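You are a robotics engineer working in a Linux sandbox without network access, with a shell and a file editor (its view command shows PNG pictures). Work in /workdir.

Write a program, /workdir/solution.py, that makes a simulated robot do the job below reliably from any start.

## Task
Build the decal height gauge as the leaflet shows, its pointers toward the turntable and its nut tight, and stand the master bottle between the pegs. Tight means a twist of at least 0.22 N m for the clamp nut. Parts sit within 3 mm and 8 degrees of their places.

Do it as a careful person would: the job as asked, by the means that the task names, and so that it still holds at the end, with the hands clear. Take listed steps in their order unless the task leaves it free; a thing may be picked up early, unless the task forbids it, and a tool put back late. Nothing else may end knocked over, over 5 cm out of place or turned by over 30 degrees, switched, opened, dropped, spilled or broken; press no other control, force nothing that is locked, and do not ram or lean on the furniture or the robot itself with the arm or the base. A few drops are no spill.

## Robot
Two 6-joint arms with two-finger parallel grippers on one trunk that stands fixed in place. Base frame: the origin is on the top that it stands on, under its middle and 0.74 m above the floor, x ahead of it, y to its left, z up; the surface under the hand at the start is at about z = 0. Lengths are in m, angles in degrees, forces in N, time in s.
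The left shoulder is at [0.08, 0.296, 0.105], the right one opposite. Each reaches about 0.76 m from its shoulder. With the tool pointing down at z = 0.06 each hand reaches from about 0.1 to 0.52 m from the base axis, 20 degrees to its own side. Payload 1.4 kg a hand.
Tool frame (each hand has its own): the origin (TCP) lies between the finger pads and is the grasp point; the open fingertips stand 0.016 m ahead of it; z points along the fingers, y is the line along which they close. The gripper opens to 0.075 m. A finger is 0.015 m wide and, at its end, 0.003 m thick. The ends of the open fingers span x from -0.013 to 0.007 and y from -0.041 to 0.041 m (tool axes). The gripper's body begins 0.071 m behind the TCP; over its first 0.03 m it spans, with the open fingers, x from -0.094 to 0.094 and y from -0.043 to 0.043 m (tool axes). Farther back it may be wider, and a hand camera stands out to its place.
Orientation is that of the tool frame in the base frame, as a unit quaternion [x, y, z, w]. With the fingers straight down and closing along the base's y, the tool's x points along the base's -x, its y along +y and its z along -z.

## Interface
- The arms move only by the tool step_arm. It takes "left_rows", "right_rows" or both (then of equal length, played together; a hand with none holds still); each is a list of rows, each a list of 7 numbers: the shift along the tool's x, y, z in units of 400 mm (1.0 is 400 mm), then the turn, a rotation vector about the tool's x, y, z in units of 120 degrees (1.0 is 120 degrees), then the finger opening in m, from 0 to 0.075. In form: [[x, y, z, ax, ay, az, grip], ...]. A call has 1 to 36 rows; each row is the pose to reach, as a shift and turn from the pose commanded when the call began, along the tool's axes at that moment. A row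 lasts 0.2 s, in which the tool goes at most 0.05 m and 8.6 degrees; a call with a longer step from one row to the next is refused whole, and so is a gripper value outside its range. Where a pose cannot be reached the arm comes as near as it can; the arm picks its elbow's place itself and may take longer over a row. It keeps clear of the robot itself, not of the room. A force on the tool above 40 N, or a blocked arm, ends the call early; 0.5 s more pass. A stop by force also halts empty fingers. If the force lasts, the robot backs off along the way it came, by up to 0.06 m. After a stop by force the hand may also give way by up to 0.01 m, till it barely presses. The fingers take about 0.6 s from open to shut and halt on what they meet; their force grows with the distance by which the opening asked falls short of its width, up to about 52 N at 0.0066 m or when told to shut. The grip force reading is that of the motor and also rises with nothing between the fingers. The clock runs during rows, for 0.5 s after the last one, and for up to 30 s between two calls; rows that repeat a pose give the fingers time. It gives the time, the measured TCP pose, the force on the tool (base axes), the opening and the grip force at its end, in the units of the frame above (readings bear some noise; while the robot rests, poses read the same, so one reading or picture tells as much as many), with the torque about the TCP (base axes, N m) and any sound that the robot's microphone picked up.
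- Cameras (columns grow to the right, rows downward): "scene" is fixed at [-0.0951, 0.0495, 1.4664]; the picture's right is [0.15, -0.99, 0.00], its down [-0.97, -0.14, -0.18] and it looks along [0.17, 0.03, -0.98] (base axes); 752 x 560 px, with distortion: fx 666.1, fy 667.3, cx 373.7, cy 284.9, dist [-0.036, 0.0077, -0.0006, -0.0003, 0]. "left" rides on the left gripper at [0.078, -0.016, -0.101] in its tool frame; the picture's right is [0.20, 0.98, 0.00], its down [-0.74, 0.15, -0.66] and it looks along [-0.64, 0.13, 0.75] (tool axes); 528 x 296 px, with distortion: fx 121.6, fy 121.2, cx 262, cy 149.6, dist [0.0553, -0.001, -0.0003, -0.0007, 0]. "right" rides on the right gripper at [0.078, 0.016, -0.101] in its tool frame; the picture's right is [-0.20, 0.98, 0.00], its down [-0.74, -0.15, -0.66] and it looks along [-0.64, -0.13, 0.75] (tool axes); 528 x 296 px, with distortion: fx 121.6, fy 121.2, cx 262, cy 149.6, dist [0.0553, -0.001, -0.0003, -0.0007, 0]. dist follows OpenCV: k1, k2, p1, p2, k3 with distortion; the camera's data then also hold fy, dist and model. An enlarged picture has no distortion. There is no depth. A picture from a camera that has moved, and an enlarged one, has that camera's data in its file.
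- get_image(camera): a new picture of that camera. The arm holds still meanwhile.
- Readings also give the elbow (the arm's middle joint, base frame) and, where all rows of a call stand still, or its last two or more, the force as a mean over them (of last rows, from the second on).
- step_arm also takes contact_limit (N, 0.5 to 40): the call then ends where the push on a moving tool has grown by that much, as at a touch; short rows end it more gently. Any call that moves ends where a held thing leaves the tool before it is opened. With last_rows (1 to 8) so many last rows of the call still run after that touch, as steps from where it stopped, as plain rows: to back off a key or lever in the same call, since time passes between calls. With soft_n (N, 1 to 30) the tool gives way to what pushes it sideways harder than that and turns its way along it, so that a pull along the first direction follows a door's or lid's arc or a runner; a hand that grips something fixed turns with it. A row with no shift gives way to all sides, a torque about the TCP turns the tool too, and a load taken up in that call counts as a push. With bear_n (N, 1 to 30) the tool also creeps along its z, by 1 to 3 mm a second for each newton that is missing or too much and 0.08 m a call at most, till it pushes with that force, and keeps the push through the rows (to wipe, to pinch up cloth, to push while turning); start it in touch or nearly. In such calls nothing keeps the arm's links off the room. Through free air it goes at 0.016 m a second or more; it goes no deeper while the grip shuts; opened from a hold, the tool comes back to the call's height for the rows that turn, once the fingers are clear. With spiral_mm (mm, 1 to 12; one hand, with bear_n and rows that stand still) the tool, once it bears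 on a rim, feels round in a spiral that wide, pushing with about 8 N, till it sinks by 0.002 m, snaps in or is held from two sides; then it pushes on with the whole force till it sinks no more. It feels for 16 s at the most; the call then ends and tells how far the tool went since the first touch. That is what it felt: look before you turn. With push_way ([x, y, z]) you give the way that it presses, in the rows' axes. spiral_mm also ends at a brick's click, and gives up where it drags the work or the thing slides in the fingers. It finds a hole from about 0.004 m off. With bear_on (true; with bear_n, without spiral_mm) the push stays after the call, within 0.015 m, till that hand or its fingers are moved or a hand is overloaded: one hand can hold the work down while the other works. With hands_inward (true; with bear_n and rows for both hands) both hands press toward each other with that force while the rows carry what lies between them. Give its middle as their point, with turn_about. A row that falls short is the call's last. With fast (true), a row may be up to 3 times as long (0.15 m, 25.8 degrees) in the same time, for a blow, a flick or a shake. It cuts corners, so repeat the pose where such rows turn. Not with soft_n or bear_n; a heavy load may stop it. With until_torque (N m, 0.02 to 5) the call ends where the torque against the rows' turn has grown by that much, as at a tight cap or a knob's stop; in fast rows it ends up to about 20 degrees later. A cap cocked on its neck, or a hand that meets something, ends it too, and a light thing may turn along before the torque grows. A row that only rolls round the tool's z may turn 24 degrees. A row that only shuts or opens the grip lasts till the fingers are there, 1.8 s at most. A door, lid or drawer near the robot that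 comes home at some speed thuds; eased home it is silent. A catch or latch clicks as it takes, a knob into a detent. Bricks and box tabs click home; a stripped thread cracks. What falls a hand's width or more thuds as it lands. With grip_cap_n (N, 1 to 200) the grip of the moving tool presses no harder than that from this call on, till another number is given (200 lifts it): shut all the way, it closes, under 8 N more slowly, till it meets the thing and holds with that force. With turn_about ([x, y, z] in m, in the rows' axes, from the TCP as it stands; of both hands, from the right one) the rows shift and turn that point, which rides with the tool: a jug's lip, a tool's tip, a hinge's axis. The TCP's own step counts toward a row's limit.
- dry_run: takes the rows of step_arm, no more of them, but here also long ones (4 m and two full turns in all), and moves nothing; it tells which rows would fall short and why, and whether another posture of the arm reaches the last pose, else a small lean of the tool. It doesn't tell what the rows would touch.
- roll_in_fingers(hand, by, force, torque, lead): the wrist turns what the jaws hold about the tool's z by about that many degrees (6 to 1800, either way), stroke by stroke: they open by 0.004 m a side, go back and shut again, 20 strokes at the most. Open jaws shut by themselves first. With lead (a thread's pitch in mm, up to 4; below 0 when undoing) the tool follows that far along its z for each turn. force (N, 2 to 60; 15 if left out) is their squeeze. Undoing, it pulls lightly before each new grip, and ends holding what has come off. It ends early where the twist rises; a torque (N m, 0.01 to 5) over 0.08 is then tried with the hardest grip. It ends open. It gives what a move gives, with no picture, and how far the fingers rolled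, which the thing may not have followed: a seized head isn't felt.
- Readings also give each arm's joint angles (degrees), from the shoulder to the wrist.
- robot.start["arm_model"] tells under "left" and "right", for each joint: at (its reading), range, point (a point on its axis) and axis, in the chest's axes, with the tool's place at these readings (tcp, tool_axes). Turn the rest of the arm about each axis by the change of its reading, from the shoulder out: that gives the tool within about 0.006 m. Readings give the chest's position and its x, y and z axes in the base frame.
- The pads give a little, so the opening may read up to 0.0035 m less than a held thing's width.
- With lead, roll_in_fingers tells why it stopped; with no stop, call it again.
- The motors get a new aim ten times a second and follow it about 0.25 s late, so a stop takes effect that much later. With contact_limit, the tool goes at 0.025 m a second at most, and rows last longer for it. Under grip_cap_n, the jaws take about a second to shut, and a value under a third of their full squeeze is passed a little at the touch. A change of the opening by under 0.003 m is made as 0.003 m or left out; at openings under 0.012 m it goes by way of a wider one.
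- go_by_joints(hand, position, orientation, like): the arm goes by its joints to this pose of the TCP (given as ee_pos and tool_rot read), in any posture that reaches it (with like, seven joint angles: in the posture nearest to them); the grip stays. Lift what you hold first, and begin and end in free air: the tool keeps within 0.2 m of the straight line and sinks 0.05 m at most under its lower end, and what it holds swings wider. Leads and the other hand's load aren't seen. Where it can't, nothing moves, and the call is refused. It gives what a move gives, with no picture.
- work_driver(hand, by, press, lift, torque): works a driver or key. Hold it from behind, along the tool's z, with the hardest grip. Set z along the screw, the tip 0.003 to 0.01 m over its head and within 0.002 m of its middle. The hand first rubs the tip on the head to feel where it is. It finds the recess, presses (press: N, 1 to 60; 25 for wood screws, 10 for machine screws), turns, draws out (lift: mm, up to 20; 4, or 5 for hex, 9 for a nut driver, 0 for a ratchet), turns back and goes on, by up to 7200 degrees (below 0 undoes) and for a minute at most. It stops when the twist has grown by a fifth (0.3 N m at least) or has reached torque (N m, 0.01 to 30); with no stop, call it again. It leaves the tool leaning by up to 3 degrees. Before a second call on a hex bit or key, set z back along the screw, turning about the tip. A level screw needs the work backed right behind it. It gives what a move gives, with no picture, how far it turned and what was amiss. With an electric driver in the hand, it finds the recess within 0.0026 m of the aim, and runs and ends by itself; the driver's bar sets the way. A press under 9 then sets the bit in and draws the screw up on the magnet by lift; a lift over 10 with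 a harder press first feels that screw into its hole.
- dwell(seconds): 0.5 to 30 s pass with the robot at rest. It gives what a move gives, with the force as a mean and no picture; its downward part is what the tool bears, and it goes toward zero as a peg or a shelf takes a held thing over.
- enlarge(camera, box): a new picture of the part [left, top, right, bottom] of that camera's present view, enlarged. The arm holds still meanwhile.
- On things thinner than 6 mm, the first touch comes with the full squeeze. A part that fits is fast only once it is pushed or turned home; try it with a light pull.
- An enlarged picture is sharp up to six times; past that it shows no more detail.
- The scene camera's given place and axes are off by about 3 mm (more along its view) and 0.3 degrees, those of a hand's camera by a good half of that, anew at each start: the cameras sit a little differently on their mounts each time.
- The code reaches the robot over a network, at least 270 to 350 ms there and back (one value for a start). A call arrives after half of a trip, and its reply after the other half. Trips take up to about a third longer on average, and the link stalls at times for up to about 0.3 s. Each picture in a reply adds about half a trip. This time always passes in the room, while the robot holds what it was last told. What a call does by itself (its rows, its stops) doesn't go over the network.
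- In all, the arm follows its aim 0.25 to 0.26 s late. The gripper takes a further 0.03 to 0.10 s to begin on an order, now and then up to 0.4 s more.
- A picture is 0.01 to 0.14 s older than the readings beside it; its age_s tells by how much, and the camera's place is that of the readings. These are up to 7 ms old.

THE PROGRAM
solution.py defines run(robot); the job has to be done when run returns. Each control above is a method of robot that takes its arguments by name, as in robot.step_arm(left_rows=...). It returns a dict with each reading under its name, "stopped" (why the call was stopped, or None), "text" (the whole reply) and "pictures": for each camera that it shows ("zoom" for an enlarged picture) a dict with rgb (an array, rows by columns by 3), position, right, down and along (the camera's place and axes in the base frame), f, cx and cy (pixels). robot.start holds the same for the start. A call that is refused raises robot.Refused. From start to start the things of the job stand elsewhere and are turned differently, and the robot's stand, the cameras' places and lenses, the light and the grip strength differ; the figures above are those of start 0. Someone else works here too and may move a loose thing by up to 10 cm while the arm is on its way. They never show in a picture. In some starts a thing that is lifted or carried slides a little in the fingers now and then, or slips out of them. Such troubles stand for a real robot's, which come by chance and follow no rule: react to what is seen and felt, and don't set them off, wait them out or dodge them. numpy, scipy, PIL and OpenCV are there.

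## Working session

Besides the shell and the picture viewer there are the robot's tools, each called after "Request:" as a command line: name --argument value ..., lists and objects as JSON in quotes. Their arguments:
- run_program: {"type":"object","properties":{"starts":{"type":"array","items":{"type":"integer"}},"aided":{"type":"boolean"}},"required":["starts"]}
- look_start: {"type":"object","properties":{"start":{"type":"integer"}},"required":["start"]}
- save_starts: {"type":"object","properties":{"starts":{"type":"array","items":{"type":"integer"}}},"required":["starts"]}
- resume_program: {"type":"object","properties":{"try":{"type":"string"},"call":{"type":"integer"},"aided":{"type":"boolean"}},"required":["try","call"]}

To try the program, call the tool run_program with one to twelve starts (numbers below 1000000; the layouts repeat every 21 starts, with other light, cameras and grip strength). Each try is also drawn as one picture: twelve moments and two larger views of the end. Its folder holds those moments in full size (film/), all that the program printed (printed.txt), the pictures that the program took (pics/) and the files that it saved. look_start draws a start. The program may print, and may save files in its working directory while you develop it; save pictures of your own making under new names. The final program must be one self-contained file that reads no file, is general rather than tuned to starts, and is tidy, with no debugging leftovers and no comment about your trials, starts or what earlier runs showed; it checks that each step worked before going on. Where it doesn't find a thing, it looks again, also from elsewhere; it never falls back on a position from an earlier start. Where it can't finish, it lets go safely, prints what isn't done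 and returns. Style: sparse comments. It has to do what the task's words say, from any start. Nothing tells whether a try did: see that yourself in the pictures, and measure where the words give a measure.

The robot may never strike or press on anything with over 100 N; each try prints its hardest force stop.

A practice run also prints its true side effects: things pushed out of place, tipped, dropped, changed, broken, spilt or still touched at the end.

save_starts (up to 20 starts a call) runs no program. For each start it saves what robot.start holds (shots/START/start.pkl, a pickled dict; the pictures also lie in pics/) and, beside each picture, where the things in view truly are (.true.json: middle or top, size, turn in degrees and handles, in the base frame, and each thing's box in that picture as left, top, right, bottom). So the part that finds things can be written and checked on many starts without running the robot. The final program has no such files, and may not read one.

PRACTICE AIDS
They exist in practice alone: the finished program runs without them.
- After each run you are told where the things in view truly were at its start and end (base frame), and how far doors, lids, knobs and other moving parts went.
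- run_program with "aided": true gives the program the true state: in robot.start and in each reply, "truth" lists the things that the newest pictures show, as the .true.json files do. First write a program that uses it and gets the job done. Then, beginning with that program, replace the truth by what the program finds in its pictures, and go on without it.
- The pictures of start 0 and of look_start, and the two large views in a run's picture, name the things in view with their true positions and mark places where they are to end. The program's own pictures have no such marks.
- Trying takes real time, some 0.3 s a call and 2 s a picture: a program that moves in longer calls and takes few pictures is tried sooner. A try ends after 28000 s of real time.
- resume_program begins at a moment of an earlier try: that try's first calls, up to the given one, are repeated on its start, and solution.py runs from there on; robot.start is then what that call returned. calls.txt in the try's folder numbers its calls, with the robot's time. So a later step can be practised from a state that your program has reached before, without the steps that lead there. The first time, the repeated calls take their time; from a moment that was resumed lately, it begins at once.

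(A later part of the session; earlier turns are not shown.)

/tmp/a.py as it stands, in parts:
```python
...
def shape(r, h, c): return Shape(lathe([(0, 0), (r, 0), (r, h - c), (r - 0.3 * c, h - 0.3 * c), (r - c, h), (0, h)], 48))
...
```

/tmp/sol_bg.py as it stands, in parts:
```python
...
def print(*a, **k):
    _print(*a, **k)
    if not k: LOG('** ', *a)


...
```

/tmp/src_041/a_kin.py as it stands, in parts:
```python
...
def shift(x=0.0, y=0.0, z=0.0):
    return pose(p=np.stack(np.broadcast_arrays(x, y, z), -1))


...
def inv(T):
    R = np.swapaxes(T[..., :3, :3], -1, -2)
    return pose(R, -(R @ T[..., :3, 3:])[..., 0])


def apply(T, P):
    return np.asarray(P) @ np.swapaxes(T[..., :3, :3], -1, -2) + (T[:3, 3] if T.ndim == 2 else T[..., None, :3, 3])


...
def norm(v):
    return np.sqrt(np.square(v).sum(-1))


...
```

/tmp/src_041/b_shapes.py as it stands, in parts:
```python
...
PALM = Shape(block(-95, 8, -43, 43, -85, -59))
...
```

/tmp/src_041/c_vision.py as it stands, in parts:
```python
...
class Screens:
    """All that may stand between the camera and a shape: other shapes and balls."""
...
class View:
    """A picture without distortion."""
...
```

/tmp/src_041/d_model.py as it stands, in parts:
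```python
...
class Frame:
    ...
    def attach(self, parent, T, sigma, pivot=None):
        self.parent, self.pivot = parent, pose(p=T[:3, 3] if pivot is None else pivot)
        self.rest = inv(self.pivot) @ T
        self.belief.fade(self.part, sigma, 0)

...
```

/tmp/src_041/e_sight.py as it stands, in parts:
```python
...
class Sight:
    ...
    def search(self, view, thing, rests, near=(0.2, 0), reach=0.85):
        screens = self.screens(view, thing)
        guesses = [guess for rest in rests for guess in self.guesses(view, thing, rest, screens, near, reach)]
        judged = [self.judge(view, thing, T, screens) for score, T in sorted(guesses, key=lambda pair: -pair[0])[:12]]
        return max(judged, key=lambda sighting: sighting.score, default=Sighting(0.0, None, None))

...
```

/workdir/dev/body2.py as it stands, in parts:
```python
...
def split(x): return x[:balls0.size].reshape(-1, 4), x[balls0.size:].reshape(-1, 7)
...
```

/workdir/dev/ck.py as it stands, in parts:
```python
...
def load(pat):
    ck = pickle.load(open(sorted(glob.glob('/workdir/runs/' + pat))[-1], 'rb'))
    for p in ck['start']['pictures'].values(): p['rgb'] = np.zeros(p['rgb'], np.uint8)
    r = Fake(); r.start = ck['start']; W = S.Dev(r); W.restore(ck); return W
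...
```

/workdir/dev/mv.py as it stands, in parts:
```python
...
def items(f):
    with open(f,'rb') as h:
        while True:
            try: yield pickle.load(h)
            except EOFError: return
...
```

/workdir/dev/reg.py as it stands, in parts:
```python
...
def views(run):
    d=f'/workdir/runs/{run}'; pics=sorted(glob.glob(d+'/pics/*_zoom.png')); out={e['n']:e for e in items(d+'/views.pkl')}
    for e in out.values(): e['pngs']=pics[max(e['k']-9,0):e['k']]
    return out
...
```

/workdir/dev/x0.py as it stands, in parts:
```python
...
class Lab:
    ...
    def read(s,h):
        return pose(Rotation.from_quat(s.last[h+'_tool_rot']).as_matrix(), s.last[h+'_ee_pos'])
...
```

```bash
cd /workdir; grep -n "== peg 2" runs/042_start2026/log.txt; awk '$1>=220 && $1<=420' runs/042_start2026/log.txt | grep -v "glide err" | cut -c1-210 | head -120
```

```text
172: 220  414.6 == peg 2
 220  414.6     see left z4.4 plate 0.74/0.0; peg 1 0.79/0.7 e=[-4.7  2.3  0.1]t0 fing [0.88] 0.1s
 220  414.6 == peg 2
 221  414.6     see scene z2.8   0.0s
 222  414.6     see scene z2.8 plate 0.77/0.1  0.0s
 223  414.6     see scene z2.4   0.0s
 223  414.6   planned in 0.2s
 223  414.6  pick peg 2 left grip 0 tilt 61 slant 33 cost 7.1 short 0 
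 224  420.9   travel left [  5.   64.4 -49.9  13.4  21.  -43.8] 0.0s
 225  420.9     see left z1.6 peg 2 0.62/1.0 e=[-3.8  3.5  0.2]t0 fing [0.92, 0.89] 0.1s
 226  420.9     see left z4.6 peg 2 0.62/1.0 e=[-3.8  3.5  0.3]t0 fing [0.94, 0.94] 0.0s
 229  430.4     see left z6.0 peg 2 0.73/1.0 e=[-4.7  3.5  0.3]t0 fing [0.97, 0.95] 0.0s
 233  447.1   held gap 16.4 off [-0.8  0.  -0.9] [-0.  -0.1 -0. ]
 235  456.7   travel left [-11.3 -31.1  65.2  -5.6 -17.4  12.1] 0.0s
 236  456.7     see left z1.3 plate 0.74/0.6; cross 0.83/0.9 e=[-4.2  2.2 -0.1]y-0.2t0; peg 2 0.36/1.0 e=[-6.1  1.7  2.6]t29  0.4s
 238  461.9     see left z5.2 plate 0.97/0.0; cross 0.78/0.9 e=[-4.2  2.2 -0.1]y-0.1t0; peg 2 0.28/1.0 e=[-6.1  1.5  2.5]t29  0.1s
 243  483.9   sink to 5.0: from [ 0.7  0.8 17.5] [ 0.4 -0.3  0. ] got [ 2.6  3.8 10.3] [ 1.  -0.7  0.1] False F [0.8, -1.6, -0.6]
 245  487.3     see left z1.3 plate 0.78/0.7; cross 0.79/0.9 e=[-4.1  2.3 -0.1]y0.0t0; peg 2 0.43/1.0 e=[-8.4  3.  16.5]t28  0.4s
 247  492.4     see left z5.1 plate 0.93/0.0; cross 0.63/0.9 e=[-4.   2.3 -0.1]y-0.2t0; peg 2 0.41/0.8 e=[-8.6  2.4 16.2]t29  0.1s
 249  497.0     see left z5.1 plate 0.92/0.0; cross 0.82/0.9 e=[-2.7  1.8  0.2]y-0.0t0; peg 2 0.39/0.8 e=[-8.2  2.2 16.1]t28  0.1s
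 251  501.8     see left z5.1 plate 0.94/0.0; cross 0.79/0.9 e=[-2.7  2.1  1.4]y-0.2t1; peg 2 0.39/0.8 e=[-8.2  1.5 15.9]t28  0.1s
 253  506.5     see left z5.1 plate 0.92/0.0; cross 0.81/0.9 e=[-2.5  1.6  0.4]y0.3t0; peg 2 0.40/0.8 e=[-8.9  0.6 15.1]t28  0.1s
 255  511.1     see left z5.1 plate 0.95/0.0; cross 0.66/0.9 e=[-2.6  1.7  0.3]y0.4t0; peg 2 0.42/0.8 e=[-9.7  0.8 15.9]t27  0.1s
 261  538.3   sink to 5.0: from [ 5.   1.7 22.6] [ 0.5 -1.8  0.4] got [14.2 -7.4 19. ] [-0.6 -3.8 -1.9] False F [-0.5, -1.5, 5.8]
 263  541.9     see left z1.3 plate 0.57/0.7; cross 0.27/1.0 e=[-1.6  2.7 14.9]y-43.6t20; peg 2 0.32/0.8 e=[-8.8  3.6 15.7]t8  0.3s
 265  547.1     see left z5.3 plate 0.25/0.0; cross 0.15/0.9 e=[ 0.4  1.7 12.9]y-39.6t20; peg 1 0.06/0.5; peg 2 0.26/0.8 e=[-8.5  3.6 16.1]t4  0.1s
 267  551.7     see left z5.3 plate 0.25/0.0; cross 0.14/0.9 e=[-0.6  1.7 12.9]y-39.6t20; peg 1 0.07/0.5; peg 2 0.43/0.8 e=[-0.1  1.5 18.3]t4  0.1s
 269  556.5     see left z6.0 plate 0.75/0.0; cross 0.20/0.6 e=[-2.6  0.7 -0.1]y-37.6t0; peg 2 0.52/0.7 e=[ 0.7 -0.3 19.1]t6  0.1s
 271  561.0     see left z6.0 plate 0.69/0.0; cross 0.16/0.6 e=[-2.6  0.7 -0.1]y-37.6t0; peg 2 0.54/0.6 e=[ 0.8  0.1 19.1]t7  0.1s
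 273  565.6     see left z6.0 plate 0.68/0.0; cross 0.21/0.6 e=[-2.6  0.7 -0.1]y-37.6t0; peg 2 0.56/0.6 e=[ 0.3  0.3 19.2]t7  0.1s
 275  573.6   sink to 5.0: from [-8.1 -3.9  4.3] [-1.   2.4 -0.3] got [-1.  -1.1  4.3] [-0.2  0.4  0.2] True F [1.6, 0.5, 0.7]
 280  595.1   sink to -1.0: from [-1.  -1.1  4.3] [-0.2  0.4  0.2] got [4.6 1.9 4.2] [ 0.4 -1.3  0.4] False F [0.9, 0.2, 1.1]
 281  598.7 **  the peg 2 does not go home
 283  609.4   travel left [ -48.8   16.7   30.1   30.1  -33.5 -108.9] 0.0s
 284  609.4     see left z1.6 peg 2 0.26/0.8 e=[0.6 4.2 6. ]t92  0.2s
 286  614.4     see left z5.6 peg 2 0.46/0.7 e=[1.5 5.2 5.2]t93  0.0s
 288  618.9     see left z5.8 peg 2 0.34/0.8 e=[1.5 5.2 5. ]t94  0.0s
 290  623.4     see left z5.8 peg 2 0.33/0.7 e=[1.6 5.2 5.5]t94  0.0s
 291  627.1   sink to -1.0: from [-2.   0.5  1.3] [ 0.2 -0.6  0.5] got [-2.8 -0.7 -0.8] [-0.2  0.1  0.3] True F [0.3, -0.4, 3.4]
 293  628.5     see left z4.6 peg 2 0.18/1.0 e=[ 5.2 11.  10. ]t90 fing [0.93, 0.9] 0.0s
 295  631.0     see scene z2.9 plate 0.83/0.4  0.1s
 296  631.0     see scene z2.8 plate 0.84/0.4; cross 0.12/0.9; peg 1 0.17/1.0  0.1s
 297  631.0     see scene z2.4   0.0s
 297  631.0   planned in 0.1s
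 297  631.0  pick peg 2 left grip 0 tilt 47 slant 0 cost 2.6 short 0 
 298  640.3   travel left [-53.6  10.6  27.7  26.4 -41.5  58.7] 0.0s
 299  640.3     see left z1.7 peg 2 0.56/1.0 e=[-0.7  2.6 12.9]t90; orange pointer 0.30/0.8 fing [0.84, 0.84] 0.3s
 300  640.3     see left z4.8 peg 2 0.33/1.0 e=[-0.7  2.8 12.8]t90 fing [0.88, 0.92] 0.0s
 301  640.3     see scene z3.3 plate 0.82/0.6  0.1s
 302  640.3     see left z1.3   0.2s
 302  640.3     found orange pointer [224.4  25.7  -0. ] up 1.0 score 0.95
 305  651.5     see left z6.0 peg 2 0.52/1.0 e=[-1.8  0.7 12.1]t90 fing [0.89, 0.94] 0.1s
 308  658.4 **  the fingers did not close on the peg 2
 310  660.5     see scene z2.8 plate 0.83/0.5  0.1s
 311  660.5     see scene z2.8 plate 0.84/0.4; cross 0.13/0.9; peg 1 0.19/0.8  0.1s
 312  660.5     see scene z2.4   0.0s
 312  660.5   planned in 0.1s
 312  660.5  pick peg 2 left grip 0 tilt 37 slant 0 cost 3.8 short 0 
 313  669.9   travel left [ -49.3   13.    33.2   26.2  -34.9 -113.4] 0.1s
 314  669.9     see left z2.0 peg 2 0.10/0.8 e=[ 9.1 69.8 10.1]t90 fing [0.88, 0.79] 0.2s
 315  669.9     see left z5.7 peg 2 0.15/1.0 e=[ 9.1 69.8 10.1]t90 fing [0.92, 0.91] 0.0s
 316  669.9     see scene z3.9 plate 0.86/0.0  0.0s
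 316  669.9     found peg 2 [ 198.3 -143.9    7. ] up 0.0 score 0.73
 317  669.9     see scene z2.8 plate 0.88/0.1  0.1s
 318  669.9     see scene z2.8 plate 0.83/0.4; cross 0.13/0.9; peg 1 0.12/1.0  0.1s
 319  669.9     see scene z2.4   0.0s
 319  669.9   planned in 8.0s
 319  669.9  pick peg 2 left grip 0 tilt 32 slant 28 cost 10.2 short 0 relay
 321  691.3   travel left [-68.8  46.2 -32.1  77.1 -32.6  98.8] 0.1s
 322  691.3     see left z1.7 peg 2 0.62/1.0 e=[12.9 -1.6  8. ]t90 fing [0.75, 0.82] 0.2s
 323  691.3     see left z4.9 peg 2 0.68/1.0 e=[12.9 -1.6  7.9]t90 fing [0.93, 0.94] 0.0s
 325  696.9     see left z6.0 peg 2 0.74/1.0 e=[12.9 -1.7  7.9]t90 fing [0.92, 0.96] 0.1s
 328  706.2   held gap 16.3 off [0.  0.  0.3] [-0.  -0.1  0. ]
 330  716.4   travel left [-77.2  17.9  13.8  25.    8.4 -12.5] 0.1s
 331  716.4     see left z1.4 peg 2 0.39/1.0 e=[-8.3 13.5  8.2]t91; green pointer 0.35/0.9  0.3s
 333  721.6     see left z4.9 peg 2 0.33/1.0 e=[-8.5 13.3  8.1]t91; green pointer 0.18/0.8  0.1s
 334  725.3   sink to -1.0: from [-4.1 -1.4  0.9] [ 0.  -0.1 -0.1] got [-0.  -1.2 -0.2] [ 0.3 -0.  -0. ] True F [-0.4, 0.7, 0.2]
 336  726.7     see left z4.0 peg 2 0.24/1.0 e=[-8.9 13.3  8. ]t90 fing [0.88, 0.85] 0.1s
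 338  729.2     see scene z3.2   0.0s
 339  729.2     see left z1.3 peg 2 0.35/1.0  0.2s
 339  729.2     found green pointer [ 155.  -158.6   -0. ] up 1.0 score 0.85
 340  729.2     see scene z2.8 plate 0.82/0.4; yellow spacer 0.06/0.9  0.1s
 341  729.2     see scene z2.8 plate 0.82/0.4; cross 0.12/0.9; peg 1 0.20/1.0  0.1s
 342  729.2     see scene z2.4   0.0s
 343  729.2     see scene z3.8 plate 0.75/0.6; peg 1 0.18/1.0  0.0s
 343  729.2     found yellow spacer [201.2 192.8   0. ] up 1.0 score 0.81
 343  729.2   planned in 0.1s
 344  740.0   travel left [ 39.8  10.1 -21.3  42.2   0.9   1.9] 0.1s
 344  740.0  pick peg 2 right grip 0 tilt 29 slant 0 cost 1.9 short 0 
 345  745.5   travel right [21.7 -7.1 50.7 50.7 26.4 80.8] 0.1s
 346  745.5     see right z1.9 peg 2 0.30/1.0 e=[-8.9 13.3  8. ]t90 fing [0.71, 0.84] 0.2s
 347  745.5     see right z5.5 peg 2 0.14/1.0 e=[-8.9 13.3  8. ]t90 fing [0.94, 0.86] 0.0s
 348  745.5     see scene z3.9   0.1s
 349  745.5     see right z1.3   0.2s
 349  745.5     found peg 2 [ 181.5 -115.1   -0. ] up 1.0 score 0.54
 350  745.5     see scene z2.8 plate 0.88/0.4  0.1s
 351  745.5     see scene z2.8 plate 0.81/0.4; cross 0.11/0.9; peg 1 0.25/1.0  0.1s
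 352  745.5     see scene z2.4   0.0s
 352  745.5   planned in 0.6s
 353  757.1   travel right [ -3.1  -4.5 -36.3  77.7  -2.1   1.6] 0.1s
 353  757.1  pick peg 2 left grip 0 tilt 10 slant 0 cost 0.2 short 0 
 354  763.5   travel left [-75.5  37.4 -22.9  62.    0.7   1.5] 0.0s
 355  763.5     see left z1.8 peg 2 0.49/1.0 e=[-3.3  2.7  0.5]t90 fing [0.85, 0.72] 0.2s
 356  763.5     see left z5.2 peg 2 0.29/1.0 e=[-3.6  2.9  0.5]t90 fing [0.84, 0.83] 0.0s
 359  773.3     see left z6.0 peg 2 0.11/1.0 e=[-3.6  3.   0.5]t90 fing [0.81, 0.88] 0.0s
 363  784.0 **  the fingers did not close on the peg 2
 365  786.0     see scene z2.8 plate 0.82/0.4  0.1s
 366  786.0     see scene z2.8 plate 0.82/0.4; cross 0.11/0.9; peg 1 0.24/1.0  0.1s
 367  786.0     see scene z2.4   0.0s
 367  786.0   planned in 0.6s
 367  786.0  pick peg 2 left grip 0 tilt 0 slant 0 cost 0.8 short 0 
 368  793.0   travel left [-69.8  35.9 -18.9  70.    0.2 -82. ] 0.0s
 369  793.0     see left z1.9 plate 0.93/0.2; peg 2 0.35/1.0 e=[-0.6  4.1  2.5]t90 fing [0.88, 0.82] 0.3s
 370  793.0     see left z5.5 peg 2 0.23/1.0 e=[-0.6  4.1  2.5]t90 fing [0.91, 0.9] 0.0s
 371  793.0     see scene z3.9   0.0s
 372  793.0     see left z1.4 plate 0.94/0.3  0.2s
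 373  793.0     see scene z2.8 plate 0.81/0.4; cross 0.13/0.9; peg 1 0.30/0.7  0.1s
 374  793.0     see scene z2.4   0.0s
 376  808.9   travel left [102.8  16.4 -14.5  40.8   8.1  60.6] 0.2s
 377  812.4   travel right [  1.4 -12.2 -31.9  31.8   8.1  -6. ] 0.0s
 386  812.4     see scene z2.6 plate 0.82/1.0; cross 0.12/0.9; peg 1 0.25/0.8  0.1s
```

```bash
cd /workdir; cat > /tmp/pickstat.py <<'E'
import glob,re,sys,collections
rows=[]
for f in sorted(glob.glob('runs/0[34][0-9]_start*/log.txt')):
    if int(f[5:8])<33: continue
    L=open(f).read().split('\n')
    for i,l in enumerate(L):
        m=re.search(r' pick (.+?) (left|right) grip',l)
        if not m: continue
        name=m.group(1); sc=[]; out='?'
        for l2 in L[i+1:i+40]:
            if ' pick ' in l2 or 'planned in' in l2: out='replan'; break
            if 'held gap' in l2: out='held'; break
            if '**' in l2: out=l2.split('**')[1].strip(); break
            if 'see '+m.group(2) in l2 and 'fing' in l2:
                s=re.search(re.escape(name)+r' ([0-9.]+)/([0-9.]+)',l2)
                sc.append((float(s.group(1)),float(s.group(2))) if s else None)
        rows.append((f[5:18],l.split()[0],name,sc,out))
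print(len(rows), collections.Counter(r[4] if r[4] in('held','replan') else re.sub(r'the (peg|[a-z]+ (spacer|pointer)|\w+).*$','',r[4][4:]) for r in rows))
for r in rows:
    low=[s for s in r[3][1:] if s and s[0]<0.42]
    if (r[4]=='held' and low) or (r[4] not in('held','replan')): print(r)
E
python /tmp/pickstat.py | cut -c1-200
```

```text
1087 Counter({'held': 981, 'replan': 29, 'right arm was stopped on its way': 23, 'hand met something over ': 12, 'ree way for ': 11, 'Error("can\'t multiply sequence by non-int of type \'numpy.bool\'"
('033_start1040', '416', 'column', [(0.58, 0.3), (0.47, 0.2), (0.34, 0.2)], 'held')
('033_start1047', '69', 'bush', [(0.77, 1.0), (0.73, 1.0)], 'the hand met something over the bush')
('033_start1047', '78', 'bush', [], 'the right arm was stopped on its way')
('033_start1047', '82', 'bush', [(0.85, 1.0), (0.86, 1.0)], 'the hand met something over the bush')
('033_start1047', '91', 'bush', [(0.86, 1.0), (0.72, 1.0)], 'the hand met something over the bush')
('033_start1047', '100', 'bush', [], 'the right arm was stopped on its way')
('033_start1047', '104', 'bush', [], 'the right arm was stopped on its way')
('033_start1047', '108', 'bush', [], 'the right arm was stopped on its way')
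('033_start1047', '112', 'bush', [(0.87, 1.0), (0.77, 1.0)], 'the hand met something over the bush')
('033_start1047', '121', 'bush', [], 'the right arm was stopped on its way')
('033_start1047', '125', 'bush', [], 'the right arm was stopped on its way')
('033_start1047', '129', 'bush', [], 'the right arm was stopped on its way')
('033_start1047', '133', 'bush', [(0.86, 1.0), (0.86, 1.0)], 'the hand met something over the bush')
('033_start1047', '142', 'bush', [(0.81, 1.0), (0.86, 1.0)], 'the hand met something over the bush')
('033_start1047', '152', 'bush', [(0.78, 1.0), (0.76, 1.0)], 'the hand met something over the bush')
('033_start1047', '161', 'bush', [], 'the right arm was stopped on its way')
('033_start1047', '165', 'bush', [(0.86, 1.0), (0.79, 1.0)], 'the hand met something over the bush')
('033_start1058', '478', 'bush', [(0.08, 0.9), (0.05, 0.9)], '?')
('033_start123/', '69', 'bush', [], 'the right arm was stopped on its way')
('033_start123/', '73', 'bush', [], 'the right arm was stopped on its way')
('033_start123/', '77', 'bush', [(0.83, 1.0), (0.74, 1.0)], 'the hand met something over the bush')
('033_start123/', '87', 'bush', [], 'the right arm was stopped on its way')
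('033_start123/', '91', 'bush', [], 'the right arm was stopped on its way')
('033_start123/', '95', 'bush', [(0.78, 1.0), (0.74, 1.0)], 'the hand met something over the bush')
('033_start123/', '104', 'bush', [], 'the right arm was stopped on its way')
('033_start123/', '108', 'bush', [], 'the right arm was stopped on its way')
('033_start123/', '112', 'bush', [], 'the right arm was stopped on its way')
('033_start123/', '116', 'bush', [], 'the right arm was stopped on its way')
('033_start123/', '120', 'bush', [], 'the right arm was stopped on its way')
('033_start123/', '124', 'bush', [], 'the right arm was stopped on its way')
('033_start123/', '128', 'bush', [], 'the right arm was stopped on its way')
('033_start123/', '132', 'bush', [], 'the right arm was stopped on its way')
('033_start123/', '136', 'bush', [], 'the right arm was stopped on its way')
('033_start123/', '140', 'bush', [], 'the right arm was stopped on its way')
('036_start1013', '140', 'peg 1', [], 'the left arm was stopped on its way')
('036_start1013', '145', 'peg 1', [], 'no free way for the left arm')
('036_start1013', '148', 'peg 1', [], 'no free way for the left arm')
('036_start1013', '151', 'peg 1', [], 'no free way for the left arm')
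('036_start1013', '154', 'peg 1', [], 'no free way for the left arm')
('036_start1013', '157', 'peg 1', [], 'no free way for the left arm')
('036_start1013', '160', 'peg 1', [], 'no free way for the left arm')
('036_start1019', '242', 'column', [], 'no free way for the left arm')
('036_start1019', '244', 'column', [], 'no free way for the left arm')
('036_start1019', '246', 'column', [], 'no free way for the left arm')
('036_start1047', '258', 'peg 2', [(0.82, 0.9), (0.85, 0.9)], 'the hand met something over the peg 2')
('036_start123/', '69', 'bush', [], 'the left arm was stopped on its way')
('036_start123/', '73', 'bush', [], 'the left arm was stopped on its way')
('036_start123/', '161', 'peg 1', [], 'the right arm was stopped on its way')
('038_start1028', '256', 'peg 2', [(0.62, 1.0), (0.63, 1.0), (0.75, 1.0)], 'the hand met something beside the peg 2')
('038_start1028', '270', 'peg 2', [(0.62, 1.0), (0.57, 1.0), (0.72, 1.0)], 'the hand met something beside the peg 2')
('038_start123/', '196', 'peg 1', [(0.7, 1.0), (0.73, 1.0)], 'the hand met something over the peg 1')
('038_start2004', '528', 'washer', [(0.78, 1.0), (0.88, 1.0), (0.9, 1.0)], 'the hand met something beside the washer')
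('038_start2004', '540', 'washer', [(0.61, 1.0), (0.8, 1.0), (0.87, 1.0)], 'the hand met something beside the washer')
('038_start2006', '409', 'yellow pointer', [(0.84, 1.0), (0.91, 1.0), (0.06, 0.9)], 'the fingers did not close on the yellow pointer')
('039_start1058', '82', 'bush', [(0.79, 1.0), (0.6, 1.0)], 'TypeError("can\'t multiply sequence by non-int of type \'numpy.bool\'")')
('039_start2007', '110', 'bush', [(0.89, 1.0), (0.86, 1.0)], 'TypeError("can\'t multiply sequence by non-int of type \'numpy.bool\'")')
('039_start2008', '69', 'bush', [(0.67, 1.0), (0.73, 1.0)], 'TypeError("can\'t multiply sequence by non-int of type \'numpy.bool\'")')
('039_start2009', '71', 'bush', [(0.85, 1.0), (0.74, 1.0)], 'TypeError("can\'t multiply sequence by non-int of type \'numpy.bool\'")')
('039_start2010', '82', 'bush', [(0.88, 1.0), (0.77, 1.0)], 'TypeError("can\'t multiply sequence by non-int of type \'numpy.bool\'")')
('039_start2011', '69', 'bush', [(0.87, 1.0), (0.8, 1.0)], 'TypeError("can\'t multiply sequence by non-int of type \'numpy.bool\'")')
('039_start2013', '69', 'bush', [(0.75, 1.0), (0.74, 1.0)], 'TypeError("can\'t multiply sequence by non-int of type \'numpy.bool\'")')
('039_start2014', '69', 'bush', [(0.71, 0.8), (0.75, 0.8)], 'TypeError("can\'t multiply sequence by non-int of type \'numpy.bool\'")')
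('039_start2015', '81', 'bush', [(0.87, 1.0), (0.79, 1.0)], 'TypeError("can\'t multiply sequence by non-int of type \'numpy.bool\'")')
('039_start2016', '81', 'bush', [(0.78, 1.0), (0.84, 1.0)], 'TypeError("can\'t multiply sequence by non-int of type \'numpy.bool\'")')
('039_start2017', '177', 'bush', [(0.82, 1.0), (0.75, 1.0)], 'TypeError("can\'t multiply sequence by non-int of type \'numpy.bool\'")')
('041_start2011', '402', 'orange spacer', [(0.83, 1.0), (0.8, 1.0), (0.79, 1.0)], 'the hand met something beside the orange spacer')
('041_start2013', '147', 'peg 1', [], 'no free way for the right arm')
('041_start2013', '223', 'peg 4', [], 'the left arm was stopped on its way')
('041_start2013', '375', 'green pointer', [], 'the left arm was stopped on its way')
('042_start2025', '475', 'washer', [(0.72, 1.0), (0.84, 1.0), (0.87, 1.0)], 'the hand met something beside the washer')
('042_start2025', '487', 'washer', [(0.4, 1.0), (0.78, 1.0), (0.84, 1.0)], 'the hand met something beside the washer')
('042_start2026', '297', 'peg 2', [(0.56, 1.0), (0.33, 1.0), (0.52, 1.0)], 'the fingers did not close on the peg 2')
('042_start2026', '353', 'peg 2', [(0.49, 1.0), (0.29, 1.0), (0.11, 1.0)], 'the fingers did not close on the peg 2')
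('042_start2026', '406', 'peg 2', [(0.43, 1.0), (0.2, 1.0), (0.16, 1.0)], 'the hand met something beside the peg 2')
('042_start2026', '555', 'peg 2', [(0.42, 1.0), (0.28, 1.0), (0.05, 1.0)], 'the hand met something beside the peg 2')
('042_start2026', '704', 'peg 2', [(0.44, 1.0), (0.23, 1.0), (0.21, 1.0)], 'the fingers did not close on the peg 2')
('042_start2026', '724', 'peg 2', [(0.39, 1.0), (0.2, 1.0)], "Defeat('the peg 2 could not be fitted')")
('042_start2027', '339', 'column', [], 'no free way for the left arm')
```

```bash
cd /workdir/dev; cat dt.py; cat ck.py; sed -n 1,30p pan.py; ls ../runs/042_start2026 | head -30; ls ../runs/042_start2026/pics | head -5
```

```text
"""detection on the first scene panorama of every recorded start"""
from pan import *
import time
KN = {'bronze bush': 'bush', 'thrust bearing': 'bearing', 'turntable cross': 'cross', 'centring peg': 'peg', 'square column': 'column',
      'thick washer': 'washer', 'clamp nut': 'nut', 'master bottle': 'bottle'}
def truths(d):
    out = {}
    with open(d + '/views.pkl', 'rb') as f:
        while True:
            try: e = pickle.load(f)
            except Exception: break
            for t in e.get('truth') or (): out.setdefault(KN.get(t['name'], t['name']), []).append(t['centre'])
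    return out
def runs():
    best = {}
    for d in sorted(glob.glob('/workdir/runs/*')):
        if os.path.exists(d + '/views.pkl') and glob.glob(d + '/ck_*') and os.path.exists(d + '/pics/009_zoom.png') and os.path.exists(d + '/ov/0009.jpg'):
            best[int(d.split('start')[1])] = d
    return best
def one(d):
    t0 = time.process_time(); W, v = first(os.path.basename(d)); tr = truths(d); W.panorama = lambda c: v
    sc = {}; settle = W.settle; search = W.search; last = []
    def search2(view, thing, *a):
        r = search(view, thing, *a); sc[thing.name] = max(sc.get(thing.name, 0), r.score); return r
    W.search = search2
    W.scene.bench = None; W.inspect(W.scene, 0.62); bad = []; low = []
    for t in W.known():
        n = t.name.rstrip(' 1234')
        if n in tr:
            e = norm((np.array(tr[n]) - t.middle)[:, :2]).min()
            if e > 0.022: bad.append(f'{t.name}@{(t.middle * 1000).round().tolist()} {sc[t.name]:.2f} up{t.pose[2, 2]:.0f}')
            elif sc[t.name] < 0.6: low.append(f'{t.name} {sc[t.name]:.2f}')
    pegs = [t.middle for t in W.known() if t.name in PEGS]
    if any(norm(a - b) < 0.01 for a, b in itertools.combinations(pegs, 2)): bad.append('double peg')
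    return f"{os.path.basename(d)[4:]} miss: {' '.join(t.name if t.name not in STACK else t.name[0] + t.name.split()[1][0] for t in W.missing()) if W.plate.known else 'PLATE'} {'low ' + str(low) if low else ''} {'FALSE ' + str(bad) if bad else ''} {time.process_time() - t0:.0f}s"
if __name__ == '__main__':
    from multiprocessing import Pool
    R = runs(); ds = [R[int(a)] for a in sys.argv[1:]] or [R[k] for k in sorted(R)]
    with Pool(2) as p:
        for line in p.imap(one, ds): print(line, flush=True)
import sys, os, glob, pickle, importlib.util
import numpy as np
spec = importlib.util.spec_from_file_location('sol', '/workdir/solution.py'); S = importlib.util.module_from_spec(spec); spec.loader.exec_module(S)
globals().update({k: v for k, v in vars(S).items() if not k.startswith('__') and k != 'print'})
class Fake:
    class Refused(Exception): pass
def load(pat):
    ck = pickle.load(open(sorted(glob.glob('/workdir/runs/' + pat))[-1], 'rb'))
    for p in ck['start']['pictures'].values(): p['rgb'] = np.zeros(p['rgb'], np.uint8)
    r = Fake(); r.start = ck['start']; W = S.Dev(r); W.restore(ck); return W
def nearest(W, arm, n=6):
    b = arm.balls(arm.frames); out = []
    for t in W.known():
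        if t is arm.load: continue
        g = clearance(b, t.pose, t.kind.solids) - arm.radii
        for i in np.argsort(g)[:3]: out.append((round(g[i] * 1000, 1), t.name, int(arm.ball_links[i]), (arm.ball_places[i] * 1000).round().tolist(), arm.radii[i]))
    return sorted(out)[:n]
"""first scene panorama of a run: W, view = first('033_start1043')"""
import sys, os, glob, pickle, json, types
sys.path.insert(0, '/workdir/src')
import numpy as np, cv2
from k_nut import *
np.set_printoptions(precision=1, suppress=True, linewidth=200)
def pic(path):
    d = json.load(open(path[:-4] + '.json')); d['rgb'] = cv2.imread(path)[..., ::-1].copy(); return d
def first(run):
    d = glob.glob(f'/workdir/runs/{run}')[0]
    ck = pickle.load(open(sorted(glob.glob(d + '/ck_*'))[0], 'rb')); start = ck['start']
    for k, p in start['pictures'].items(): p['rgb'] = cv2.imread(f'{d}/pics/000_{k}.png')[..., ::-1].copy()
    pics = iter(sorted(glob.glob(d + '/pics/*_zoom.png')))
    r = types.SimpleNamespace(start=start, enlarge=lambda **k: {'pictures': {'zoom': pic(next(pics))}})
    W = Fitter(r); view = W.panorama(W.scene); W.learn_bench(view)
    W.truth = pickle.load(open(d + '/views.pkl', 'rb'))['truth']
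    return W, view
calls.txt
ck_0095_bush.pkl
ck_0120_bearing.pkl
ck_0168_cross.pkl
ck_0195_peg_1.pkl
ck_0220_peg_2.pkl
ck_0729_end.pkl
film
film.png
log.txt
moves.pkl
ov
pics
printed.txt
solution.py
views.pkl
000_left.json
000_left.png
000_right.json
000_right.png
000_scene.json
```

```bash
cd /workdir/dev; sed -n '/^class View/,/^def stitch/p' ../src/c_vision.py; cat > lyp.py <<'E'
from pan import *
from ck import load
import ck as CK
d='/workdir/runs/042_start2026'
W=load('042_start2026/ck_0729*')
V=[]
with open(d+'/views.pkl','rb') as f:
    while True:
        try: V.append(pickle.load(f))
        except Exception: break
pics=sorted(glob.glob(d+'/pics/*_zoom.png'))
print(len(pics), V[-1]['k'], pics[:2], pics[-1])
for e in V:
    if e['n'] in (349,355,356,359,706,707,710):
        print(e['n'], e['k'], e['cam'], e['f'])
E
OMP_NUM_THREADS=1 PYTHONPATH=.:$PYTHONPATH python lyp.py; awk '$1>=386 && $1<=730' ../runs/042_start2026/log.txt | grep "found\|\*\*\| pick " | cut -c1-150
```

```text
class View:
    """A picture without distortion."""

    def __init__(self, camera, rgb, f, centre):
        self.camera, self.rgb, self.f, self.centre = camera, rgb, float(f), np.array(centre, float)
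        self.size = np.array(rgb.shape[1::-1])
        self.cache = {}

    def pixels(self, X):
        return X[..., :2] / np.maximum(X[..., 2:], MM) * self.f + self.centre

    def rays(self, uv):
        return np.concatenate([(uv - self.centre) / self.f, np.ones(uv.shape[:-1] + (1,))], -1)

    def shows(self, X):
        uv = self.pixels(X)
        return ((uv > 2) & (uv < self.size - 3)).all(-1) & (X[..., 2] > 0.01)

    def part(self, X, radius, most=1000):
        """The part that shows all within the radius of a point, made smaller if over so many pixels wide."""
        uv = self.pixels(X + radius * np.vstack([np.eye(3), -np.eye(3)]))
        low = np.clip(uv.min(0) - 8, 0, self.size - 16).astype(int)
        high = np.clip(uv.max(0) + 8, low + 16, self.size).astype(int)
        part = View(self.camera, self.rgb[low[1]:high[1], low[0]:high[0]], self.f, self.centre - low)
        return part.shrunk(math.ceil((high - low).max() / most))

    def shrunk(self, k):
        if k <= 1:
            return self
        rgb = cv2.resize(self.rgb, None, fx=1 / k, fy=1 / k, interpolation=cv2.INTER_AREA)
        return View(self.camera, rgb, self.f / k, (self.centre + 0.5) / k - 0.5)

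    def logs(self, blur):
        return np.log(cv2.GaussianBlur(self.rgb.astype(np.float32), (0, 0), blur) + 30)

    def logs_at(self, X):
        if 'smooth' not in self.cache:
            self.cache['smooth'] = cv2.GaussianBlur(self.rgb, (0, 0), 1.0)
        return np.log(sample(self.cache['smooth'], self.pixels(X)).astype(np.float32) + 30)

    def likeness(self, colour):
        if colour not in self.cache:
            self.cache[colour] = likeness(self.logs(1.0) - self.camera.bench, colour)
        return self.cache[colour]

    def slopes(self, blur):
        if blur not in self.cache:
            image = self.logs(blur)
            self.cache[blur] = [cv2.Sobel(image, cv2.CV_32F, *d, scale=blur / 8) for d in ((1, 0), (0, 1))]
        return self.cache[blur]

    def edge_maps(self):
        """For each of twelve directions, how clearly an edge runs across it at each pixel."""
        if 'edges' not in self.cache:
            gx, gy = self.slopes(1.5)
            xx, xy, yy = (cv2.transform(a * b, np.ones((1, 3))) for a, b in ((gx, gx), (gx, gy), (gy, gy)))
            self.cache['edges'] = []
            for a in np.arange(12) * math.pi / 12:
                c, s = math.cos(a), math.sin(a)
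                across = np.maximum(c * c * xx + 2 * c * s * xy + s * s * yy, 0)
                g = np.maximum(np.sqrt(across) - 1.5 * np.sqrt(np.maximum(xx + yy - across, 0)), 0)
                self.cache['edges'].append(g / (g + 0.05))
        return self.cache['edges']

    def edge_offsets(self, uv, normal, reach):
        """For each point the offset along its normal to the likeliest edge, and how clear that edge is."""
        blur = 0.8 if reach < 3.5 else 1.5
        step = max(0.5, blur / 2)
        t = np.arange(-int(reach / step) - 2, int(reach / step) + 3) * step
        gx, gy = (sample(g, uv[:, None] + t[:, None] * normal[:, None]) for g in self.slopes(blur))
        nx, ny = normal.T[:, :, None, None]
        g = np.maximum(norm(gx * nx + gy * ny) - norm(gx * ny - gy * nx), 0)
        before, mid, after = g[:, :-2], g[:, 1:-1], g[:, 2:]
        clear = mid ** 2 / (mid ** 2 + 0.03 ** 2) * ((mid >= before) & (mid > after))
        best = (clear * np.exp(-0.5 * (t[1:-1] / (0.6 * reach)) ** 2)).argmax(1)
        k = np.arange(len(uv)), best
        bend = np.minimum(before[k] - 2 * mid[k] + after[k], -1e-9)
        return t[1:-1][best] + step * np.clip(0.5 * (before[k] - after[k]) / bend, -1, 1), clear[k]

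    def shift_scores(self, uv, normal, weight, reach):
        """The mean edge strength under the points for every shift of them by up to so many pixels."""
        bins = np.round(np.arctan2(normal[:, 1], normal[:, 0]) / (math.pi / 12)).astype(int) % 12
        return shifted_mean([self.edge_maps()[k] for k in bins], uv, weight, reach)


def stitch(views):
503 503 ['/workdir/runs/042_start2026/pics/001_zoom.png', '/workdir/runs/042_start2026/pics/002_zoom.png'] /workdir/runs/042_start2026/pics/784_zoom.png
349 194 right 159.4
355 198 left 220.7
356 199 left 631.2
359 200 left 731.6
706 489 left 226.4
707 490 left 644.1
710 491 left 731.6
 386  812.4     found peg 2 [367.1 221.4  12. ] up 1.0 score 0.84
 387  821.0  pick peg 2 left grip 0 tilt 28 slant 0 cost 1.0 short 0 
 405  844.2     found peg 2 [367.1 221.4  12. ] up 1.0 score 0.83
 406  854.0  pick peg 2 left grip 0 tilt 28 slant 0 cost 1.0 short 0 
 416  894.2 **  the hand met something beside the peg 2
 554 1038.1     found peg 2 [365.  218.4  12. ] up 1.0 score 0.84
 555 1048.0  pick peg 2 left grip 0 tilt 20 slant 0 cost 2.5 short 0 
 565 1087.3 **  the hand met something beside the peg 2
 588 1129.5     found peg 2 [366.3 219.   12. ] up 1.0 score 0.84
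 589 1141.4  pick peg 2 right grip 0 tilt 51 slant 0 cost 3.2 short 0 
 607 1160.6     found peg 2 [ 176.9 -112.4   -0. ] up 1.0 score 0.53
 665 1214.2     found peg 2 [ 176.9 -112.4   -0. ] up 1.0 score 0.58
 704 1252.4  pick peg 2 left grip 0 tilt 0 slant 0 cost 1.2 short 0 
 713 1274.2 **  the fingers did not close on the peg 2
 717 1276.2  pick peg 2 left grip 0 tilt 0 slant 0 cost 1.2 short 0 
 724 1287.5  pick peg 2 left grip 0 tilt 0 slant 0 cost 1.2 short 0 
 729 1292.9 **  Defeat('the peg 2 could not be fitted')
```

```bash
cd /workdir/dev; cat > lyp.py <<'E'
from ck import *
import json, cv2
d='/workdir/runs/042_start2026'
W=load('042_start2026/ck_0729*')
V=[]
with open(d+'/views.pkl','rb') as f:
    while True:
        try: V.append(pickle.load(f))
        except Exception: break
pics=sorted(glob.glob(d+'/pics/*_zoom.png'))
peg=W.things['peg 2']; peg.refuted=[]
for e in V:
    if e['n'] in (346,347,348,349,355,356,359,372,706,707,710):
        cam={'scene':W.scene,'left':W.arms[0].camera,'right':W.arms[1].camera}[e['cam']]
        par=cam.parent
        cam.attach(par, (inv(par.pose) if par else np.eye(4))@e['eye'], np.zeros(6))
        v=View(cam, cv2.imread(pics[e['k']-1])[...,::-1].copy(), e['f'], e['centre'])
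        W.screens=lambda view, but=None: Screens([(PALM, shift(z=-5))], np.array([[0,0,-5.]]), np.array([0.001]))
        out=[]
        for r in peg.kind.rests:
            s=W.search(v,peg,[r],(0.18,-0.115),0.05); out.append(f'{s.score:.2f}' + (str(apply(s.pose,peg.kind.shape.middle)*1000) if s.score else ''))
        print(e['n'], e['cam'], e['f'], out, f"dist {norm(e['eye'][:3,3]-[0.18,-0.115,0]):.2f}")
E
OMP_NUM_THREADS=1 PYTHONPATH=.:$PYTHONPATH python lyp.py
```

```text
346 right 237.0 ['0.50[ 181.8 -115.    13.5]', '0.64[ 180.8 -110.4    7. ]', '0.38[ 181.9 -117.    13.5]'] dist 0.17
347 right 672.5 ['0.27[ 182.3 -115.7   13.5]', '0.70[ 181.1 -109.4    7. ]', '0.26[ 182.1 -116.7   13.5]'] dist 0.17
348 scene 2818.2 ['0.45[ 179.1 -112.2   13.5]', '0.58[ 180.7 -110.5    7. ]', '0.37[ 180.2 -114.    13.5]'] dist 1.56
349 right 159.4 ['0.54[ 181.4 -115.2   13.5]', '0.58[ 179.5 -109.5    7. ]', '0.40[ 180.2 -114.9   13.5]'] dist 0.17
355 left 220.7 ['0.46[ 177.5 -108.7   13.5]', '0.61[ 181.2 -111.5    7. ]', '0.35[ 178.6 -109.4   13.5]'] dist 0.17
356 left 631.2 ['0.26[ 177.1 -108.4   13.5]', '0.76[ 181.4 -111.7    7. ]', '0.20[ 179.7 -113.5   13.5]'] dist 0.17
359 left 731.6 ['0.25[ 177.4 -107.4   13.5]', '0.76[ 181. -111.    7.]', '0.20[ 178.8 -111.5   13.5]'] dist 0.16
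372 left 164.9 ['0.46[ 175.  -116.8   13.5]', '0.73[ 178.7 -110.5    7. ]', '0.33[ 176.8 -115.9   13.5]'] dist 0.18
706 left 226.4 ['0.32[ 176.2 -117.3   13.5]', '0.62[ 178.4 -110.2    7. ]', '0.37[ 177.  -114.4   13.5]'] dist 0.17
707 left 644.1 ['0.31[ 175.7 -117.6   13.5]', '0.71[ 177.6 -110.     7. ]', '0.19[ 177.3 -116.    13.5]'] dist 0.17
710 left 731.6 ['0.29[ 176.1 -118.2   13.5]', '0.64[ 178.2 -110.1    7. ]', '0.15[ 177.1 -108.9   13.5]'] dist 0.16
```

```bash
cd /workdir; cat > /tmp/crossstat.py <<'E'
import glob,re,sys,collections
C=collections.Counter()
for f in sorted(glob.glob('runs/0[234][0-9]_start*/log.txt')):
    if int(f[5:8])<28 or int(f[5:8])==39: continue
    L=open(f).read().split('\n'); after=False; low=[]; tr=[]
    for l in L:
        if '== peg 1' in l: after=True
        if '**' in l: 
            t=l.split('**')[1].strip()
            if not t.startswith(('DONE','nut tightened')): tr.append(l.split()[0]+':'+t.replace('the ',''))
        m=re.search(r'cross ([0-9.]+)/([0-9.]+)',l)
        if after and m and float(m.group(1))<0.42 and float(m.group(2))>0.5: low.append((l.split()[0],l.split()[3],m.group(1),m.group(2)))
    ok='DONE' in L[-1] or any('DONE' in l for l in L[-40:])
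    if int(f[5:8])>=38 and (low or tr): print(f[5:18], 'OK' if ok else 'FAIL', len(low), low[:3], tr[:6])
    elif low: print(f[5:18], 'OK' if ok else 'FAIL', len(low), low[:3])
E
python /tmp/crossstat.py | cut -c1-330
```

```text
028_start118/ OK 14 [('238', 'left', '0.40', '0.6'), ('242', 'left', '0.19', '0.6'), ('244', 'left', '0.40', '0.8')]
033_start1044 OK 1 [('236', 'left', '0.33', '0.6')]
036_start1022 OK 2 [('189', 'left', '0.32', '0.7'), ('191', 'left', '0.38', '0.7')]
038_start1013 OK 0 [] ['389:no free way for left arm']
038_start1028 OK 0 [] ['266:hand met something beside peg 2', '280:hand met something beside peg 2']
038_start1049 OK 0 [] ['251:left arm was stopped on its way', '374:no hand can take bearing to its seat', '676:column did not come up']
038_start1058 OK 0 [] ['190:peg 1 is not at its seat', "604:Defeat('peg 1 is nowhere to be seen')"]
038_start123/ OK 0 [] ['203:hand met something over peg 1']
038_start2000 OK 0 [] ['408:no free way for left arm']
038_start2004 OK 0 [] ['537:hand met something beside washer', '550:hand met something beside washer']
038_start2006 OK 0 [] ['173:bush does not go home', '418:fingers did not close on yellow pointer']
041_start2008 OK 0 [] ['474:washer did not come up']
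041_start2011 OK 0 [] ['412:hand met something beside orange spacer']
041_start2013 OK 0 [] ['147:no free way for right arm', '227:left arm was stopped on its way', '360:no free way for right arm', '379:left arm was stopped on its way']
041_start2016 OK 1 [('185', 'left', '0.38', '0.7')] []
042_start2021 OK 0 [] ['408:no free way for left arm']
042_start2022 OK 0 [] ['376:column does not go home']
042_start2023 OK 0 [] ['254:column did not come up', '519:right arm was stopped on its way']
042_start2025 OK 0 [] ['484:hand met something beside washer', '497:hand met something beside washer']
042_start2026 OK 49 [('263', 'left', '0.27', '1.0'), ('265', 'left', '0.15', '0.9'), ('267', 'left', '0.14', '0.9')] ['281:peg 2 does not go home', '308:fingers did not close on peg 2', '363:fingers did not close on peg 2', '416:hand met something beside peg 2', '565:hand met something beside peg 2', '713:fingers did not close o
042_start2027 OK 0 [] ['339:no free way for left arm', '400:column does not go home']
```

```bash
cd /workdir; cat > /tmp/linestat.py <<'E'
import glob,re,sys,collections
import numpy as np
D=collections.defaultdict(list)
for f in sorted(glob.glob('runs/0[34][0-9]_start*/log.txt')):
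    if int(f[5:8])<33 or int(f[5:8])==39: continue
    L=open(f).read().split('\n'); name=None; held=False
    for l in L:
        m=re.search(r' pick (.+?) (left|right) grip',l)
        if m: name,hand=m.groups(); held=False
        if 'held gap' in l: held=True; k=0
        if 'sink to' in l or '**' in l: held=False
        if held and 'see '+hand in l:
            s=re.search(re.escape(name)+r' ([0-9.]+)/([0-9.]+)',l); k+=1
            if s and k>1 and float(s.group(2))>0.65: D[re.sub(r'.* (spacer|pointer)',r'\1',name).rstrip(' 1234')].append((float(s.group(1)),f[5:18],l.split()[0]))
for k,v in D.items():
    v.sort(); print(k,len(v),np.percentile([a[0] for a in v],[2,10,50]).round(2), [a for a in v[:7] if a[0]<0.5])
E
python /tmp/linestat.py | cut -c1-330
```

```text
bush 79 [0.76 0.81 0.88] []
bearing 105 [0.68 0.73 0.78] []
cross 88 [0.18 0.47 0.57] [(0.16, '038_start1058', '146'), (0.18, '038_start1058', '142'), (0.18, '038_start1058', '148'), (0.2, '038_start1058', '144'), (0.2, '038_start1058', '150'), (0.46, '036_start1047', '226'), (0.46, '041_start2013', '133')]
peg 268 [0.38 0.61 0.7 ] [(0.22, '038_start2005', '211'), (0.26, '038_start2005', '213'), (0.28, '042_start2026', '238'), (0.33, '042_start2026', '333'), (0.38, '033_start1039', '273'), (0.38, '033_start1039', '275'), (0.38, '033_start1039', '277')]
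column 167 [0.64 0.69 0.75] []
spacer 222 [0.75 0.82 0.88] []
pointer 390 [0.68 0.76 0.82] []
washer 74 [0.74 0.77 0.83] []
nut 62 [0.65 0.69 0.74] []
bottle 247 [0.73 0.75 0.81] []
```

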